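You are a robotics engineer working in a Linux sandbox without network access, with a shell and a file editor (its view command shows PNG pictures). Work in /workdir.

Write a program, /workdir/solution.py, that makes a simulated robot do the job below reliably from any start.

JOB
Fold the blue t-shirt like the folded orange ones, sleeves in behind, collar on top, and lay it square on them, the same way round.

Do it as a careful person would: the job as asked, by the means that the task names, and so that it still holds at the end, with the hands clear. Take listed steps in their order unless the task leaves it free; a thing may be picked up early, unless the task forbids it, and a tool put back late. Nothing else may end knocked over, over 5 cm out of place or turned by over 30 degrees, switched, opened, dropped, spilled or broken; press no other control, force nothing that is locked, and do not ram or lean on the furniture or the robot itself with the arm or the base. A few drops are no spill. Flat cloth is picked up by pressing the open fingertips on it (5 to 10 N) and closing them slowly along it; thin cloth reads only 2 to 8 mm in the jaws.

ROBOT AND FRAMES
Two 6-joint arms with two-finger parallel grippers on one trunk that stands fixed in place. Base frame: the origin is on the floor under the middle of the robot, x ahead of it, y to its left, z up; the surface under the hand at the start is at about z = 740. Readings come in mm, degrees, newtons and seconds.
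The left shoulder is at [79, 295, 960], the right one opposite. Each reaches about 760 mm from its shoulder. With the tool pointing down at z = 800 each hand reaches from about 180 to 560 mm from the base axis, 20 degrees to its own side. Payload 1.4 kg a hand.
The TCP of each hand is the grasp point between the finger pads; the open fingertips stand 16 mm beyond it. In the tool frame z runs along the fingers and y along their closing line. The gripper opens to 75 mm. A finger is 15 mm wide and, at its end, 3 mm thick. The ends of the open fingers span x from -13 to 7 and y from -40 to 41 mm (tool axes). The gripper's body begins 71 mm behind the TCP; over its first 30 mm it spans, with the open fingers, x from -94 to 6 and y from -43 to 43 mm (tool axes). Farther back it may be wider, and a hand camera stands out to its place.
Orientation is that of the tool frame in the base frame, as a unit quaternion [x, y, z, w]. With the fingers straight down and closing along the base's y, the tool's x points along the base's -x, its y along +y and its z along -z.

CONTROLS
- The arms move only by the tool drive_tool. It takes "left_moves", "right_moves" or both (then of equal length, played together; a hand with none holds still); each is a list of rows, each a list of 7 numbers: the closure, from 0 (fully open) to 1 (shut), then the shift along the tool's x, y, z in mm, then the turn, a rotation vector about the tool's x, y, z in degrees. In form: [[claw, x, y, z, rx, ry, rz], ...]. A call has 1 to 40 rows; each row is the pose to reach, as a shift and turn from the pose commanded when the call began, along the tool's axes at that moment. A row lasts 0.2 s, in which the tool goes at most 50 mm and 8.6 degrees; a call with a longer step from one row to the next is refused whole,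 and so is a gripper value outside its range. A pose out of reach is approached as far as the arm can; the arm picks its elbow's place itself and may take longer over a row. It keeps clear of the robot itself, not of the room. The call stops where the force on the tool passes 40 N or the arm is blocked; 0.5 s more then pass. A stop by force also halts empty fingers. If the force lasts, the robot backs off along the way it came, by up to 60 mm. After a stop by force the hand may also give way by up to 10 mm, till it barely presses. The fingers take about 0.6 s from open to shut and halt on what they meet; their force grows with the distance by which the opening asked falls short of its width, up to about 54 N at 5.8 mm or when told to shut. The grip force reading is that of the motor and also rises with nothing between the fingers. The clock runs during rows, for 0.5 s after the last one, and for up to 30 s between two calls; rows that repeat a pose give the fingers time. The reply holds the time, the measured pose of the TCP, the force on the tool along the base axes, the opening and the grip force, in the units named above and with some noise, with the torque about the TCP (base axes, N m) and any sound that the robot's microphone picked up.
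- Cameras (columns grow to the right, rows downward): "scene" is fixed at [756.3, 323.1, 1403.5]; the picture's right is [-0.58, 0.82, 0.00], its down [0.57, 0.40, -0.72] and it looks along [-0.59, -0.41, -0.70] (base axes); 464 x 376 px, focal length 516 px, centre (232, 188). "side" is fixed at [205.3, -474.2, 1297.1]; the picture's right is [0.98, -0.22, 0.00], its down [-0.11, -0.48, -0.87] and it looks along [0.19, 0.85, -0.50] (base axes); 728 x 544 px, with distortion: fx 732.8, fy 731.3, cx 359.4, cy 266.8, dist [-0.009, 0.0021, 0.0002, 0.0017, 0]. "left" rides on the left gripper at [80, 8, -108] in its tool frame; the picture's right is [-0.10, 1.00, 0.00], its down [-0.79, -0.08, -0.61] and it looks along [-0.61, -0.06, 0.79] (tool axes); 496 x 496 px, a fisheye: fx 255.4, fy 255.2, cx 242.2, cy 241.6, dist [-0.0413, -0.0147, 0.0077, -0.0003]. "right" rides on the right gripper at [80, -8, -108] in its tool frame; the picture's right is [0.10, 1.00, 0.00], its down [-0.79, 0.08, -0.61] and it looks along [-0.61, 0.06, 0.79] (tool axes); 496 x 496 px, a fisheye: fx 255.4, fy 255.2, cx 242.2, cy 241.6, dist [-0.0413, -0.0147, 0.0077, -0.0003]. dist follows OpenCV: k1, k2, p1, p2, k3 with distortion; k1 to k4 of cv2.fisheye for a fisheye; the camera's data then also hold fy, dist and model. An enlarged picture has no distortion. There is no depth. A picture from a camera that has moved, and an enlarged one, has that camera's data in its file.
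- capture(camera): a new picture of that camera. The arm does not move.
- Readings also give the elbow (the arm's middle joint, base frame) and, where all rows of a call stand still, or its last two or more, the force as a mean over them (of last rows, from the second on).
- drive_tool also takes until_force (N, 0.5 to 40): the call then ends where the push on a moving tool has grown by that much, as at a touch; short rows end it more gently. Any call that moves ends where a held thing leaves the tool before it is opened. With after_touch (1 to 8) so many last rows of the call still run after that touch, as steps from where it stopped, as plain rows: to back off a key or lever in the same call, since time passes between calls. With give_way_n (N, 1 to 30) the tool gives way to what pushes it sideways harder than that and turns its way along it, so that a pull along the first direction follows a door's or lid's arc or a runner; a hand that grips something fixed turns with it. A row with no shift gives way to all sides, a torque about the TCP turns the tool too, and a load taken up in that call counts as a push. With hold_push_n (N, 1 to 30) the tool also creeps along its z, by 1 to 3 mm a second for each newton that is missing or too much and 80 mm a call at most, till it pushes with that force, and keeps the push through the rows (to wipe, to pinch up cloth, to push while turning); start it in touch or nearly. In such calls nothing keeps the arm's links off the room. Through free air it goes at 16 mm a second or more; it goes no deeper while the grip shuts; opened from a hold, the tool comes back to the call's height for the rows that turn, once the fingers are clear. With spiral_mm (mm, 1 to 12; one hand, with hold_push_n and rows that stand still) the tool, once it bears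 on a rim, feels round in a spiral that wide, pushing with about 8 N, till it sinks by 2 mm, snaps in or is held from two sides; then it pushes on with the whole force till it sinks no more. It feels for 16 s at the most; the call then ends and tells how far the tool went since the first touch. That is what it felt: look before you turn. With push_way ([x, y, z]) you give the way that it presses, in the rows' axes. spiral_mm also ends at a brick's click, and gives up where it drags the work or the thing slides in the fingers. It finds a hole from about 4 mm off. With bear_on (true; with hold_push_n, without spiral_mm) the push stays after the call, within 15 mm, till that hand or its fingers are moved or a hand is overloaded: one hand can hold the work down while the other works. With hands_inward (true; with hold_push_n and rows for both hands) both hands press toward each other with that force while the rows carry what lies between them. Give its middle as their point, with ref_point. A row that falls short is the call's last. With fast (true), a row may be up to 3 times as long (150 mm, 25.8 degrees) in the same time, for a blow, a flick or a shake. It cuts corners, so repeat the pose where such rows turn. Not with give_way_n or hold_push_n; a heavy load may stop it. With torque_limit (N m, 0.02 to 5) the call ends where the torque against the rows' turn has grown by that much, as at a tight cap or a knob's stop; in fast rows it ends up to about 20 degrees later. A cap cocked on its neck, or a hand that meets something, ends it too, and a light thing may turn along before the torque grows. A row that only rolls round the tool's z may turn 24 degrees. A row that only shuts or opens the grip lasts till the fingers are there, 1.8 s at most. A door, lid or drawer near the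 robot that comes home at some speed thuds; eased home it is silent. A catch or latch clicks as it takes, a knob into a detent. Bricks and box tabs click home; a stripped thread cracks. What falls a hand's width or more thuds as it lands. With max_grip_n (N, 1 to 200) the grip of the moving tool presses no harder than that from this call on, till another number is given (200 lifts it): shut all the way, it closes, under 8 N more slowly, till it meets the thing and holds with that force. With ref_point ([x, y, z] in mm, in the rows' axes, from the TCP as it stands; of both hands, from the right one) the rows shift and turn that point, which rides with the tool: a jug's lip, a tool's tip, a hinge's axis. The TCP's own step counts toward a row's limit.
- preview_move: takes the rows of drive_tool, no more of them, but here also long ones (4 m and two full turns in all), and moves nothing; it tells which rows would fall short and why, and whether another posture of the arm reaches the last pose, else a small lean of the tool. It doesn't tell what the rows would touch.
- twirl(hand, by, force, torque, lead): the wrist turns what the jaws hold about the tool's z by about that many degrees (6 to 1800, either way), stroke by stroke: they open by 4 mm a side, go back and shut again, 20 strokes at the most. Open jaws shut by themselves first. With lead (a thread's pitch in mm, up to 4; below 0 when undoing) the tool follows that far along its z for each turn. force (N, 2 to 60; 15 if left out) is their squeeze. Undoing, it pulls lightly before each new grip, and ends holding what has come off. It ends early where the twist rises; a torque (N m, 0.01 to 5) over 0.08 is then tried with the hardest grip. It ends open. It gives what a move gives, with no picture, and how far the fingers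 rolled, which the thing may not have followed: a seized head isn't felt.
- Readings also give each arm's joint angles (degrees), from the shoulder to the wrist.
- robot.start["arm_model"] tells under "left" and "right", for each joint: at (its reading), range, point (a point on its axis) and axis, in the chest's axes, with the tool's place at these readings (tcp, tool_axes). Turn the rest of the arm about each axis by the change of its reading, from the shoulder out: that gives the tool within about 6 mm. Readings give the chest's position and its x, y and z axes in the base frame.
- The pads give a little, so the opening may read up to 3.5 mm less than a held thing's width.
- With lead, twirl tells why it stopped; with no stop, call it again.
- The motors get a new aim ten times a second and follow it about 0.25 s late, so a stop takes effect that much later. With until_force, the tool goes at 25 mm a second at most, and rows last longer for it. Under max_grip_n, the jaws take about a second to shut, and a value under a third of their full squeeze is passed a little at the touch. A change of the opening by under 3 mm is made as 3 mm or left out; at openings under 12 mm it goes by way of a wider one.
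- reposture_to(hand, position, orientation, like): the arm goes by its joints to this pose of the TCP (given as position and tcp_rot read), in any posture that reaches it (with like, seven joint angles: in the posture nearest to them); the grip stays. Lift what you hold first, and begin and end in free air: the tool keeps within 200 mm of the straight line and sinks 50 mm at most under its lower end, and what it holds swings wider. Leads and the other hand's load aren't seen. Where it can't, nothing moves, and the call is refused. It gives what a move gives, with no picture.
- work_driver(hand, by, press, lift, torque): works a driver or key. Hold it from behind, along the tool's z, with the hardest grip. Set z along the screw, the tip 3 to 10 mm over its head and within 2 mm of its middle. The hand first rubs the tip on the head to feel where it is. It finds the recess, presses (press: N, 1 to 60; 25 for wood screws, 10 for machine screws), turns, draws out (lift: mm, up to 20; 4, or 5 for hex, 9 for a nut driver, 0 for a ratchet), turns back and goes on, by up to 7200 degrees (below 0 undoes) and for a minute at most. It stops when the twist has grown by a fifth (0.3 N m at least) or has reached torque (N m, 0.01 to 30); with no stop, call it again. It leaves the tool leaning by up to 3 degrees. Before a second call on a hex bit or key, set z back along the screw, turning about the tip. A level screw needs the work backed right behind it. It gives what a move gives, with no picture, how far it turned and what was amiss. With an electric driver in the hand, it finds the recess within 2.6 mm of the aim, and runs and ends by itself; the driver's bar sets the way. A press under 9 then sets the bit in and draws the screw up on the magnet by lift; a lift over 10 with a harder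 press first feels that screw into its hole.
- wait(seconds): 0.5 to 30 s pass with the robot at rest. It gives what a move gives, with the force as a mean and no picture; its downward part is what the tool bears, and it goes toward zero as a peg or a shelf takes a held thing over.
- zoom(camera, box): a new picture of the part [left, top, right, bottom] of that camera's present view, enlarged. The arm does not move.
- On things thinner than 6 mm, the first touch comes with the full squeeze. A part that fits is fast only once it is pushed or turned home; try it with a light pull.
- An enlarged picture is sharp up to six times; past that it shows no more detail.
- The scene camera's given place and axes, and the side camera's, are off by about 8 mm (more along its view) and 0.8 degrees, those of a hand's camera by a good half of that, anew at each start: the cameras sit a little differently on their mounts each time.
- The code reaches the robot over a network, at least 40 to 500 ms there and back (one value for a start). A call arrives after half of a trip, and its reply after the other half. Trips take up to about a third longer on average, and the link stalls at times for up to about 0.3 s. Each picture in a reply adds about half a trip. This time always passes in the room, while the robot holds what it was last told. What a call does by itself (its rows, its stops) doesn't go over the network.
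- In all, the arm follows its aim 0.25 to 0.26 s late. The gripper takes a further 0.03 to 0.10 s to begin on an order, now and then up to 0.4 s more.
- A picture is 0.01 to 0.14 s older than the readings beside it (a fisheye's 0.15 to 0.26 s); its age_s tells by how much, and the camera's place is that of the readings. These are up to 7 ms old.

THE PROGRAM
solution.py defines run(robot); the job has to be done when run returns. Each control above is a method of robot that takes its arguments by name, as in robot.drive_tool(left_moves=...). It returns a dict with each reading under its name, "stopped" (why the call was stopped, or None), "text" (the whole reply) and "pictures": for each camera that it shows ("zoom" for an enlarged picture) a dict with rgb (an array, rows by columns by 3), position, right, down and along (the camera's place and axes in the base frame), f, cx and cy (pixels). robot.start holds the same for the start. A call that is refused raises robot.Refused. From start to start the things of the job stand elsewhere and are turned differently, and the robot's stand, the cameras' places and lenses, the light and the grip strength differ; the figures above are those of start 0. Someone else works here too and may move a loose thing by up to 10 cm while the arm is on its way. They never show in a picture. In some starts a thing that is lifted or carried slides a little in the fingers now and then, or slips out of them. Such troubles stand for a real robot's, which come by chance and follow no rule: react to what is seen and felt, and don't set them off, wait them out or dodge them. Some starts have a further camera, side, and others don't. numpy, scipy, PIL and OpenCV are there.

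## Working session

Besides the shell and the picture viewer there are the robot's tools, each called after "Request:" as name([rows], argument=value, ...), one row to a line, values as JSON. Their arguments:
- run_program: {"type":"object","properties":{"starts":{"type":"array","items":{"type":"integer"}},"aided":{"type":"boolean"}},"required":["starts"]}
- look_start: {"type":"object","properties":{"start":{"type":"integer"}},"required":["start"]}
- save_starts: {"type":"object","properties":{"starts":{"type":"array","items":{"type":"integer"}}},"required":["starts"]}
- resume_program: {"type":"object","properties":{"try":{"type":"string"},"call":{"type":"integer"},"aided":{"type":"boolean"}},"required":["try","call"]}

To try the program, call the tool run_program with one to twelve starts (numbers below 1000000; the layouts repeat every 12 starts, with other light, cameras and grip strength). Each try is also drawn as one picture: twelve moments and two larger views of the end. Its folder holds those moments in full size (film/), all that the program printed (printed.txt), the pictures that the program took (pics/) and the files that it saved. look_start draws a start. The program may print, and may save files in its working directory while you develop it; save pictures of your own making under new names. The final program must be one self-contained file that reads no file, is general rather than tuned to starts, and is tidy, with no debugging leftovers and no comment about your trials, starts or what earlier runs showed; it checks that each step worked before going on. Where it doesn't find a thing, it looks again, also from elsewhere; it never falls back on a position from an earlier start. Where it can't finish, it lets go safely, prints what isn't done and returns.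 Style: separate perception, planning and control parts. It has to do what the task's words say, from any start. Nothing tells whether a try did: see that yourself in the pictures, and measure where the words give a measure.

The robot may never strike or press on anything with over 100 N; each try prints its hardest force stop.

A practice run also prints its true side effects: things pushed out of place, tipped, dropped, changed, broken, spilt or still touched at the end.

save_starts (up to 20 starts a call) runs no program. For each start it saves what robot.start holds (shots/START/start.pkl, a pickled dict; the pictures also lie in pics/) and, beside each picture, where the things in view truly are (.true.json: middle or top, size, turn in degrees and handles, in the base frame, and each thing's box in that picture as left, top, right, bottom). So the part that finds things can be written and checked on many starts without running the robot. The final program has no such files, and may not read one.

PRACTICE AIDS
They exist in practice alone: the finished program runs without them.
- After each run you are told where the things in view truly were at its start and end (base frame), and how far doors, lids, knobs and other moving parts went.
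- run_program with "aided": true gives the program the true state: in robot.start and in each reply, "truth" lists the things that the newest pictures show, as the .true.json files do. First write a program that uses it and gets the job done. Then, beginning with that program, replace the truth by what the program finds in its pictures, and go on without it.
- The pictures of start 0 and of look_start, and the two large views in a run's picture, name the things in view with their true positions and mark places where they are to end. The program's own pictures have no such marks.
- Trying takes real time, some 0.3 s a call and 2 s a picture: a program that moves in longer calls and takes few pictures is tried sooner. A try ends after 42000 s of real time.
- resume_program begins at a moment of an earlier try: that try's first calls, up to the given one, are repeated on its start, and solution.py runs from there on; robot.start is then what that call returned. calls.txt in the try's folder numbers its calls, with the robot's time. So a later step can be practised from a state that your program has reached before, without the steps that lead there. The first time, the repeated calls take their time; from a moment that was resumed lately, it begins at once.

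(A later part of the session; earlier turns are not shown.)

```bash
cd /workdir; cat src/f_steps.py
```

```text
# ======================================================================================
# Planning: where to take hold of the shirt, and where to lay it
# ======================================================================================

# Distances of the two long folds from the shirt's middle. They are made narrow, as they spread while the shirt hangs.
HEM_FOLD, TOP_FOLD = 102.0, 97.0
FOLD_CREEP = 8.0  # a fold that is laid down comes to lie so far inside its pinches
SEAM, SLEEVE = 153.0, 200.0  # distances of other lines by which the shirt hangs straight
WING_HANG = 240.0  # how far it then hangs below its middle
INSET = 20.0  # of a pinch from the cloth's edge
SIDE_INSET = 34.0  # of the pinches across the strip: they have to take the sides that are folded in
ACROSS_GAP = 120.0  # what that leaves between the hands
STACKING_COST = 1.5  # at most, for the pile to count as within reach of both hands
CROWDING_COST = 3.0  # at most, for it to count as out of the way


@dataclass
class Hold:
    """Two spots by which to hang the shirt, one for each hand."""
    kind: str
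    cost: float = 0.0
    spots: np.ndarray = None
    closings: tuple = None
    upright: float = 0.0  # how surely the first spot is on the hem and the second above it; negative the other way round
    hang: float = 440.0
    body: np.ndarray = None  # in a lengthwise hold, the way from the held line to the shirt's middle
    slack: bool = True  # whether there may be cloth to pull out between the spots
    collar: str = None  # the hand at that end, if laying the shirt down makes the first long fold

    @property
    def lengthwise(self):
        return self.kind in ("seam", "fold")

    @property
    def width(self):
        return NARROW if self.lengthwise else WIDE

    @property
    def upper_hand(self):
        return "right" if self.upright > 0 else "left"

    def swapped(self):
        return replace(self, spots=self.spots[::-1], closings=self.closings[::-1], upright=-self.upright)


def along_line(kind, cost, ends, out, body, slack=True):
    """The hold at the ends of a line from the hem to the top edge, which lies `out` from the shirt's middle."""
    way = unit(ends[1] - ends[0])
    return Hold(kind, cost, ends + np.outer([INSET, -INSET], way), (bearing(way) + 90,) * 2, 1.0, WING_HANG + out, body, slack)


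def lengthwise_holds(lie):
    """Along a fold line or a side seam: hung from these, the rest of the shirt falls straight. A shirt that has to
    be turned over is held near its seam, since what is outside the hands falls over its front."""
    fold = (HEM_FOLD + FOLD_CREEP, TOP_FOLD + FOLD_CREEP)
    lines = [(side, hem, top) for side in (1, -1) for hem in (fold[0], SEAM, max(lie.hem_corner(side) - INSET, 60))
             for top in (fold[1], SEAM, SLEEVE)]
    for side, hem, top in lines:
        ends, misses = lie.line(side * hem, side * top)
        on_fold = (hem, top) == fold
        if norm(ends[1] - ends[0]) > 280:
            cost = 1.5 * (not on_fold if lie.survey.face_up else top < SEAM) + 0.7 * (top == SLEEVE) + abs(top - hem) / 120
            cost += (np.maximum(misses - 8, 0) / [12 if on_fold else 45, 18]).sum()
            cost += 4.5 * (1 - lie.wing(side)) + max(650 - lie.trust, 0) / 150
            yield along_line("fold" if on_fold else "seam", cost, ends, (hem + 3 * top) / 4, -side * lie.spread.across,
                             misses.max() > 15 or not on_fold)


def flank_holds(survey, laid):
    """A shirt that was laid down by its hem lies narrow, with its side seams running on from where it was held."""
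    doubt = np.interp(survey.area, [105e3, 125e3], [1.5, 0.0])
    for end, other in zip(laid.ends, laid.ends[::-1]):
        for inward in (0.0, 25.0):
            way = unit(400 * laid.trail + inward * unit(other - end))
            ends = end + survey.shape.stretch(end, way)[:, None] * way
            if norm(ends[1] - ends[0]) > 280:
                cost = 1.5 + doubt + inward / 50 + max(345 - norm(ends[1] - ends[0]), 0) / 30
                yield along_line("seam", cost, ends, SEAM, unit(other - end))


def corner_worths(corners, laid):
    """How likely each corner of the outline is one of the shirt's own: it is sharp and thin, or it hung lowest."""
    worths = np.clip((np.array([corner.sharpness for corner in corners]) - 50) / 90, 0, 1)
    if laid:
        tips = np.array([corner.tip for corner in corners])
        for end, thickness in zip(laid.ends, laid.thicknesses):
            worths += (norm(tips - end) < 80) * np.interp(thickness, [4.0, 6.0], [0.2, -0.3])
        worths = np.maximum(worths, 1.3 * (laid.depth(tips) / max(laid.depth(tips).max(), 120)) ** 4)
    return worths


def corner_roles(lie, laid, tips):
    """How surely each tip is a corner of the hem, how surely a sleeve, and on which side of the shirt it is. Between
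    hands wide apart either the whole hem hangs down from the sleeves, or one sleeve does, far from the other."""
    if laid and laid.kind == "outline" and laid.gap > 415 and lie.spread.score < 560:
        depths, sides = laid.depth(tips), (tips - np.mean(laid.ends, 0)) @ left_of(laid.trail)
        lowest, held = 1.0 * (depths > 0.88 * depths.max()), 1.0 * (norm(tips[:, None] - laid.ends).min(1) < 80)
        if np.ptp(sides[lowest > 0]) > 270:
            return lowest, held, sides
        return 0 * lowest, (depths == depths.max()) + held * (sides * sides[depths.argmax()] < 0), sides
    own = lie.spread.own(tips)
    hems, sleeves = (lie.known * np.clip(1.4 - norm(np.c_[abs(own[:, 0]), own[:, 1]] - point) / reach, 0, 1)
                     for point, reach in ((HEM_CORNER, 80), (SLEEVE_TIP, 130)))
    return hems, sleeves, own[:, 0]


def outline_holds(lie, laid):
    """By two corners of the outline with little cloth beyond their line; best are both corners of the hem, or one of
    them and the tip of the sleeve above it, next best both sleeves."""
    corners, cloth = lie.survey.corners(), lie.survey.grid.points[lie.survey.mask][::9]
    tips, worths = np.array([corner.tip for corner in corners]), corner_worths(corners, laid)
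    hems, sleeves, sides = corner_roles(lie, laid, tips)
    by_sleeves = np.interp(lie.survey.area, [112e3, 124e3], [-1.0, 0.8])
    for i, j in itertools.combinations(np.argsort(sleeves - hems), 2):
        apart, one_side = norm(tips[i] - tips[j]), sides[i] * sides[j] > 0
        beyond = 0.5 - abs(np.mean((cloth - tips[i]) @ left_of(tips[j] - tips[i]) > 0) - 0.5)
        cost = (np.interp(apart, [130, 230, 330, 400, 600], [9.5, 8.0, 7.0, 7.0, 7.4]) - worths[i] - worths[j]
                + (-1.2 if one_side else 1.2) * hems[i] * sleeves[j]
                + np.interp(sleeves[i] * sleeves[j], [0, 1], [3 * beyond, by_sleeves]))
        hold = Hold("outline", cost, np.array([corners[k].tip + 26 * corners[k].inward for k in (i, j)]),
                    tuple(bearing(corners[k].inward) + 90 for k in (i, j)), one_side * hems[i] * sleeves[j])
        if hems[i] * hems[j] > 0.5 and apart > 220:
            yield replace(hold, kind="hem", cost=6.2 - 2.5 * hems[i] * hems[j] + abs(apart - 340) / 60)
        elif apart > 130:
            yield hold


def possible_holds(lie, laid):
    """All holds; those along the edge that was held last, which has not been shaken out, cost more."""
    holds = list(outline_holds(lie, laid))
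    if laid and lie.survey.area > 105e3 and (laid.kind == "hem" or laid.kind == "outline" and laid.gap < 303):
        holds += flank_holds(lie.survey, laid)
    elif lie.known:
        holds += lengthwise_holds(lie)
    return [replace(hold, cost=hold.cost + 1.8 * bool(laid and laid.depth(hold.spots).max() < 90)) for hold in holds]


def second_fold(lie, tolerance):
    """The spots and the way to the body for the second long fold, if the first is made and the rest lies well."""
    if not (lie.known and lie.survey.face_up):
        return None
    side, heights = max((1, -1), key=lie.wing), np.linspace(40, 400, 10)
    edge = np.array([lie.survey.shape.stretch(lie.spread.on_table((0, v)), -side * lie.spread.across)[1] for v in heights])
    line = np.polyfit(heights, edge, 1)
    hem, top = np.polyval(line, [0, top_edge(TOP_FOLD)])
    ends, misses = lie.line(side * (2 * HEM_FOLD - hem), side * (2 * TOP_FOLD - top))
    flaws = [abs(edge - np.polyval(line, heights)).max() / 14, abs(hem - HEM_FOLD) / 24, abs(top - TOP_FOLD) / 16,
             lie.panel_flaw(-side * 75, side * 115) / 18, misses.max() / 22, (1 - lie.wing(side)) / 0.35,
             (PRINT_AREA - lie.survey.print_area) / 1800]
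    print('flaws', np.round(flaws, 2), round(hem), round(top))  # DEV
    if max(flaws) > tolerance:
        return None
    return ends + np.outer([INSET, -INSET], unit(ends[1] - ends[0])), -side * lie.spread.across


def cross_section(survey, box, along):
    """The span from edge to edge of the garment, `along` from its box's middle."""
    right, left = np.median([survey.shape.stretch(box.point(along + step, 0), left_of(box.along)) for step in (0, 15, 30)], 0)
    return Span(box.point(along, (right + left) / 2), box.angle, left - right)


def across_pinch(space, span, scoop=False):
    """The cost and the poses of pinching there, the hands facing each other and a little ahead. To scoop up a fold,
    they slide onto it."""
    spots, sides = [span.place(hand) for hand in HANDS], np.array([1.0, -1.0])
    if space.calibration.table.outside(spots).max() > -20:
        return np.inf, None
    if scoop:
        return space.together(spots, span.angle + 15 * sides, 10, span.angle - 75 * sides, GRIP * heading(span.angle), (20, 20))
    return space.together(spots, span.angle + 5 * sides, 15, tilts=(20, 20))


@functools.lru_cache(None)
def across_cost(calibration, x, y, up):
    return across_pinch(Space(calibration), Span(np.array([x, y]), up, ACROSS_GAP - 8))[0]


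def halving_toes(held):
    """Hung by its middle, the strip flares toward the collar. A skew pinch narrows one half and widens the other."""
    return np.interp(held.skews, [-10, 0, 20], [32, 24, 18])


def stacking_toes(held, flare):
    """Hung by its fold, the shirt flares more than it did; here a skew pinch narrows both halves."""
    return np.clip(15 + flare / 2 - held.skews, 0, 30)


def overreach(spans, ahead):
    """The cost of holding cloth aloft so far ahead of the spans: a stretched arm cannot turn its fingers inward."""
    return sum(np.maximum(norm(spans.place(hand, ahead) - shoulder(hand)[:2]) - 660, 0) / 55 for hand in HANDS) ** 2


def swept(spans, trail, hang):
    """The part of the table that the cloth and the fingers pass over in a lay."""
    return Rectangle(spans.moved(trail * (hang / 2 - 35)).middle, spans.angle, hang + 70, max(spans.gap, 0.85 * hang) + 50)


def trailed(way, pull, distance, box):
    """Which way a garment's edge leads once it has been drawn so far in the direction `pull`."""
    arm = box.length / 2 - GRIP / 2
    pivot = arm + (box.length ** 2 + box.width ** 2) / (13 * arm)
    return pull + 2 * np.degrees(np.arctan(np.tan(np.radians(wrap(way - pull)) / 2) * np.exp(-distance / pivot)))


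@dataclass
class Lay:
    """Where the hands end when they lay the cloth, and how far ahead of that they begin."""
    span: Span
    travel: float
    cost: float


@dataclass
class Tow:
    """One hand's pinch on an edge, and the stops through which it draws it."""
    hand: str
    pose: np.ndarray
    stops: list


class Planner:
    """Chooses poses and places so that each step is in reach and leaves the next one in reach."""

    def __init__(self, space, pile_home):
        self.space, self.table, self.pile_home = space, space.calibration.table, pile_home
        self.one_push, self.two_pushes, self.one_drag = (PileMover(space.calibration, *means)
                                                         for means in ((PUSHERS, 1), (PUSHERS, 2), (DRAGGERS, 1)))
        self.reach = functools.partial(holding_reach, space.calibration)

    def home(self):
        """A good place to lay the shirt, however it is held."""
        return self.lay(Hold("outline"), 400.0, 1)

    def handicaps(self):
        """For each hand, the cost of spreading the shirt with its collar on that side; best is toward the robot's middle."""
        costs = {hand: np.mean([min(self.lay(Hold("fold", hang=WING_HANG + TOP_FOLD, collar=hand), 425.0, trail).cost, 7)
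                                for trail in (1, -1)]) + SIDE[hand] * self.home.span.middle[1] / 400 for hand in HANDS}
        return {hand: np.clip(3 * (costs[hand] - costs[OTHER[hand]]), 0, 4.5) for hand in HANDS}

    @staticmethod
    def _spans(gap, turns, step):
        angle, x, y = (a.ravel() for a in np.meshgrid(turns, np.arange(80.0, 720, step), np.arange(-640.0, 641, step)))
        return Span(np.c_[x, y], angle, gap)

    def _lay_costs(self, spans, trail, hang, yaws, give=55.0):
        """For each span, the cost and the travel of laying there; `yaws` gives a hand's choice of yaws at a place, and
        the travel may fall short by about `give`."""
        def cost(height, ahead):
            return sum(self.reach(hand, height).cost(place, *yaws(hand, place))
                       for hand in HANDS for place in [spans.place(hand, trail * ahead)])

        travels = hang + np.array([25.0, 0, -25, -55, -90, -130])
        starts = np.array([cost(50 * round(hang / 50 + 0.4), travel) + ((hang + 25 - travel) / give) ** 2
                           + (np.maximum(10 - SHELF.outside(spans.moved(trail * travel).middle), 0) / 60) ** 2 for travel in travels])
        cloth = Rectangle(spans.moved(trail * 0.37 * hang).middle, spans.angle, 0.84 * hang, spans.gap + 30)
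        costs = cost(12, 0) + cost(12, -55) + starts.min(0) + overhang(self.table, cloth.corners()).sum(0)
        if self.space.pile:
            costs += crowding(swept(spans, trail, hang), self.space.pile)
        return costs, trail * travels[starts.argmin(0)]

    def _pinch_costs(self, spans, *closings):
        return sum(self.reach(hand, 0).cost(place, *(closing + turn for closing in closings for turn in (90, -90)))
                   + 4 * overhang(self.table, place, 25) for hand in HANDS for place in [spans.place(hand)])

    def lay(self, hold, gap, trail):
        """Where to lay the held shirt so that the hold which is likely to follow is in reach."""
        spans, give = self._spans(gap, np.arange(-60.0, 61, 5), 20), {"fold": 20.0, "hem": 45.0}.get(hold.kind, 55.0)
        if hold.lengthwise:
            costs, travels = self._lay_costs(spans, trail, hold.hang, lambda *_: (spans.angle + 90, spans.angle - 90), give)
            beyond = hold.hang - SLEEVE_TIP[0] + TOP_FOLD - (15 if hold.collar else 0)
            costs += self._pinch_costs(spans.moved(trail * beyond, 425 - gap), spans.angle)
        else:
            costs, travels = self._lay_costs(spans, trail, hold.hang, lambda hand, place: [outward(hand, place)], give)
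            costs += 0.3 * self._pinch_costs(spans.moved(trail * 300, 400 - gap), *(spans.angle + np.c_[[0, 45, 90, 135]]))
        if hold.kind == "hem":
            across = spans.angle - 90 * SIDE[min(HANDS, key=self.handicaps.get)]
            costs += np.minimum(*(self._pinch_costs(Span(spans.place(hand, 165), across, 330), across - 30, across, across + 30)
                                  for hand in HANDS))
        if hold.collar:
            middles, ups = spans.moved(trail * (TOP_FOLD - GRIP)).middle, spans.angle + 90 * SIDE[hold.collar]
            index, cost = cheapest(costs, lambda i: min(self.halving_cost(middles[i], ups[i]), 7.0), 1500)
        else:
            index, cost = costs.argmin(), costs.min()
        return Lay(spans.pick(index), travels[index], cost)

    def spreading(self, lie, holds, start):
        """The best of these holds that is in reach, the poses that pinch it, and its lay."""
        holds = [either for hold in holds for either in (hold, hold.swapped())]
        costs = [hold.cost + abs(hold.upright) * (1 + (hold.kind == "fold")) * self.handicaps[hold.upper_hand] for hold in holds]
        plan = functools.lru_cache(None)(lambda i: self._hanging(holds[i], lie.survey.face_up, start))
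        index, cost = cheapest(costs, lambda i: plan(i)[0] / 5, 400) if holds else (0, np.inf)
        return plan(index)[1] if cost < np.inf else None

    def _hanging(self, hold, face_up, start):
        """The effort of taking this hold and of laying the shirt down from it, and the plan for that."""
        span, play = Span.between(*hold.spots), {"fold": 20, "seam": 40}.get(hold.kind, 60)
        if abs(wrap(span.angle)) > 125 or not self.space.together(hold.spots, hold.closings, play)[1]:
            return np.inf, None
        trail = np.sign(hold.body @ heading(span.angle)) * (1 if face_up else -1) if hold.lengthwise else 1
        hold = replace(hold, collar=hold.upper_hand if hold.kind == "fold" and face_up else None)
        lay = self.lay(hold, max(span.gap + 8, hold.slack * (300 if hold.kind == "hem" else 400)), trail)
        turn = wrap(lay.span.angle - span.angle)
        wishes = [outward(hand, lay.span.place(hand, min(lay.travel / 2, 0))) for hand in HANDS]
        if hold.lengthwise:
            wishes = [wish + wrap(lay.span.angle + 90 - wish, 180) for wish in wishes]
        effort, poses = self.space.together(hold.spots, hold.closings, play, np.array(wishes) - turn)
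        if not poses:
            return np.inf, None
        limit = 105 if hold.lengthwise else np.interp(span.gap, [150, 250], [25, 50])
        yaws = [natural_yaw(hand, lay.span.place(hand), poses[hand][YAW] + turn, 130) - lay.span.angle for hand in HANDS]
        lay.span = replace(lay.span, yaws=yaws, limit=limit)
        route = Route(self.space, start)
        add_pinch(route, poses, hold.width)
        add_hanging(route, lay, hold.hang + 70)
        add_lay(route, lay.span, lay.travel, hold.hang, 12)
        return effort + abs(turn) / 90 if route.possible() else np.inf, (hold, poses, lay)

    def widened(self, lay, hold, gap, start):
        """The lay anew for a shirt that has been pulled out to `gap`; a slacker one if the arms have no room for that."""
        for slack, limit in itertools.product((0, 20, 50), (lay.span.limit, lay.span.limit / 2)):
            found = self.lay(hold, gap - slack, np.sign(lay.travel))
            found.span = replace(found.span, yaws=lay.span.yaws, limit=limit)
            route = Route(self.space, start)
            add_lay(route, found.span, found.travel, hold.hang, 8)
            if route.possible():
                break
        return found

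    def fetching(self, survey):
        """The hand that best reaches a corner of the outline, and its pose there."""
        options = [(cost - corner.sharpness / 60, hand, pose) for corner in survey.corners() for hand in HANDS
                   for stance in [self.space.stance(hand, corner.tip + 32 * corner.inward, bearing(corner.inward) + 90, 60)]
                   for cost, pose in zip(stance.costs[:1], stance.poses)]
        if not options:
            raise Unreachable("the shirt is out of reach")
        return min(options, key=lambda option: option[0])[1:]

    def tucking(self, spots, body):
        """The poses that pinch the second long fold, and which way of their span the body lies."""
        ways = [self.space.together(spots[order] + GRIP * body, [bearing(body)] * 2, 20, slide=GRIP * body)
                for order in ([0, 1], [1, 0]) if abs(wrap(Span.between(*spots[order]).angle)) < 110]
        _, poses = min(ways, key=lambda way: way[0])
        if not poses:
            raise Unreachable("the second long fold is out of reach")
        return poses, np.sign(body @ heading(Span.held_by(poses).angle))

    def halving_cost(self, middle, up):
        """The cost of pinching across a strip at `middle`, with some room for it lying a little elsewhere."""
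        return max(across_cost(self.space.calibration, *20 * np.round((middle + off * heading(up + 90)) / 20), 5 * round(wrap(up) / 5))
                   for off in (-12, 12))

    def halving(self, span, width, start):
        """The poses that pinch across the strip at this span, and its lay; nothing if that is out of reach."""
        _, poses = across_pinch(self.space, span)
        if not poses:
            return None
        lay = self.packet_lay(Span.held_by(poses), width)
        route = Route(self.space, start)
        add_pinch(route, poses, WIDE)
        add_halving(route, lay)
        return (poses, lay) if route.possible() else None

    def packet_lay(self, held, width):
        """Where to lay the shirt that hangs by its middle, so that both hands can take it to the pile from there."""
        spans = self._spans(held.gap + TAUT, np.arange(-100.0, 101, 5), 20)
        spans = replace(spans, yaws=held.yaws, tilts=held.tilts, toes=halving_toes(held))
        yaws = dict(zip(HANDS, held.yaws))
        costs, travels = self._lay_costs(spans, 1, HALF_HANG, lambda hand, place: [
            natural_yaw(hand, place, spans.angle + yaws[hand], spans.limit)])
        for hand in HANDS:
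            off = wrap(spans.angle + yaws[hand] - outward(hand, spans.place(hand)))
            costs += (np.maximum(abs(off) - spans.limit, 0) / 25) ** 2
        costs += overreach(spans, travels)
        packets = Rectangle(spans.moved(HALF_HANG - FOLDED_LENGTH / 2).middle, spans.angle, FOLDED_LENGTH, width)
        near = np.nonzero(costs < costs.min() + 8)[0]
        folds = spans.pick(near)
        crowded = Space(self.space.calibration, replace(self.berth, length=self.berth.length + 40, width=self.berth.width + 40))
        costs = (costs[near] + np.minimum(self._inward_cost(folds, 0, 10, -GRIP - 15), 8)
                 + (wrap(folds.angle - self.berth.angle) / 60) ** 2 + crowding(packets.pick(near), self.berth, 50))

        def tightness(index):
            poses = folds.pick(index).poses(self.space, 15)
            pickup, _ = across_pinch(crowded, replace(folds.pick(index).moved(-5), gap=held.gap), scoop=True)
            return max(8 - self.space.margins(np.array([poses[hand] for hand in HANDS])).min(), 0) ** 2 / 16 + min(pickup, 8)

        index, cost = cheapest(costs, tightness, 400)
        return Lay(folds.pick(index), travels[near[index]], cost)

    def _hitch_cost(self, hand, hitch, way):
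        return np.maximum(*(self.reach(hand, 0).cost(hitch + out * heading(way), way + 90, way - 90) for out in (0, GRIP)))

    def _inward_cost(self, spans, height, *aheads):
        """The cost of both hands standing at the spans, and ahead of them, with their fingers sloping toward each other."""
        return sum(np.max([self.reach(hand, height).cost(spans.place(hand, ahead), spans.angle - 90 * SIDE[hand],
                                                   spans.angle - 70 * SIDE[hand]) for ahead in aheads], 0) for hand in HANDS)

    def stacking_cost(self, piles):
        """The cost of laying the folded shirt on a pile that stands there."""
        spans = Span(piles.point(FOLDED_LENGTH / 2 - HALF_HANG, 0), piles.angle, ACROSS_GAP + TAUT)
        return np.sqrt(overreach(spans, HALF_HANG)) + np.minimum(
            self._inward_cost(spans, PILE_HEIGHT + 15, 0, -NARROW)
            + self._inward_cost(spans, PILE_HEIGHT + HALF_HANG + 25, HALF_HANG + 5), 5)

    def _shoves(self, goal_cost, garment, way_back):
        """The pushes that leave the bare pile well placed, and where one of the movers `way_back` can bring it home from."""
        def return_cost(end):
            cost = np.inf
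            for mover in way_back:
                cost = cost if cost < 7 else min(cost, mover.homing(end, self.pile_home)[0])
            return 0.6 * max(cost - 4, 0)

        return min((mover.plan(self.space.pile, goal_cost, garment, return_cost) for mover in (self.two_pushes, self.one_drag)),
                   key=lambda plan: plan[0])[1]

    def clearing(self, garment):
        """The pushes that take the pile from where the shirt is best spread, if it is much in the way."""
        free = Planner(Space(self.space.calibration), None).home
        if self.home.cost < free.cost + CROWDING_COST:
            return []
        return self._shoves(lambda piles: 4 * np.sqrt(crowding(piles, swept(free.span, 1, free.travel + 90), 10)), garment,
                            (self.one_drag, self.one_push))

    def berthing(self, garment):
        """The pushes to where both hands reach over the pile, even if it ends a little off."""
        def cost(piles):
            return 2 * sum(self.stacking_cost(replace(piles, centre=piles.point(8, 8 * side), angle=piles.angle + 5 * side))
                           for side in (1, -1))

        in_reach = self.stacking_cost(self.space.pile) < STACKING_COST
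        return [] if in_reach else self._shoves(cost, garment, (self.one_push, self.two_pushes))

    def homing(self, garment):
        """The pushes that bring the pile home. With no garment beside it, the shirt lies on it, and it is not dragged."""
        movers = (self.two_pushes, self.one_drag) if garment else (self.two_pushes,)
        return min((mover.homing(self.space.pile, self.pile_home, garment) for mover in movers), key=lambda plan: plan[0])[1]

    def berth(self):
        """Where the pile will stand once both hands reach over it; the far end of their reach is left for the shirt."""
        pile, spans = self.space.pile, self._spans(0.0, np.arange(-60.0, 61, 15), 20)
        packets = Rectangle(spans.middle, spans.angle, pile.length + 40, pile.width + 40)
        costs = (self.stacking_cost(packets) + 2 * overhang(self.table, packets.corners(), -15).sum(0) + crowding(packets, pile)
                 - norm(packets.centre - pile.centre) / 300)
        shoves = self.berthing(packets.pick(costs.argmin()))
        return shoves[-1].goal if shoves else self.space.pile

    def stacking(self, fold):
        """The poses that pinch the folded shirt at this fold."""
        _, poses = across_pinch(self.space, fold, scoop=True)
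        if not poses:
            raise Unreachable("the folded shirt is out of reach")
        return poses

    def pile_lay(self, packet, held):
        """The lay that brings the shirt, pinched at this span, square onto the pile; and how far it hangs."""
        pile, along = self.space.pile, packet.local(held.middle)[0]
        span = replace(held, middle=pile.point(along + 5, 0), angle=pile.angle, floor=PILE_HEIGHT)
        hang = packet.length / 2 - along
        return Lay(span.moved(wider=TAUT), hang + 5, 0.0), hang

    def haul(self, garment, edges, next_cost):
        """The straight tow along the table, by one of these edges, that leaves the garment best for the next step."""
        options = []
        for turn in edges:
            box = leading_with(garment, turn)
            arm = box.length / 2 - GRIP
            hitch = box.point(arm, 0)
            off, distance = (a.ravel() for a in np.meshgrid(np.arange(-90.0, 91, 7.5), np.arange(30.0, 451, 30)))
            costs = distance / 300 + (off / 60) ** 2
            for share in (0.5, 1.0):
                end = hitch + share * distance[:, None] * heading(box.angle + off)
                way = trailed(box.angle, box.angle + off, share * distance, box)
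                moved = Rectangle(end - arm * heading(way), way, box.length, box.width)
                costs += crowding(moved, self.space.pile) / 2 + 2 * overhang(self.table, moved.corners(), 0).sum(0)
            costs += np.maximum(35 - self.space.pile.outside(end + 70 * heading(way)), 0) / 6
            for hand in HANDS:
                reach = (self._hitch_cost(hand, hitch[None], box.angle)
                         + self.reach(hand, 12).cost(end + 55 * heading(way), *(way + np.array([[60], [90], [120], [-60], [-90], [-120]]))))
                index, cost = cheapest(costs + reach, lambda i: next_cost(leading_with(moved.pick(i), -turn)))
                options.append((cost, hand, hitch, box.angle, off[index], distance[index], box))
        cost, hand, hitch, way, off, distance, box = min(options, key=lambda option: option[0])
        if cost == np.inf:
            raise Unreachable("the shirt cannot be drawn to where both hands reach it")
        return self._tow(hand, [(hitch + run * heading(way + off), 16.0, trailed(way, way + off, run, box))
                                for run in distance * np.array([0, 0.1, 0.4, 0.7, 1])])

    def _tow(self, hand, stops):
        (hitch, _, way), (end, _, last_way) = stops[0], stops[-1]
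        wish = outward(hand, (hitch + end) / 2) - wrap(last_way - way) / 2
        stance = self.space.stance(hand, hitch, way, 20, wish + wrap(way + 90 - wish, 180), -GRIP * heading(way))
        if not len(stance.costs):
            raise Unreachable("the edge of the shirt is out of reach")
        return Tow(hand, stance.poses[0], stops)
```

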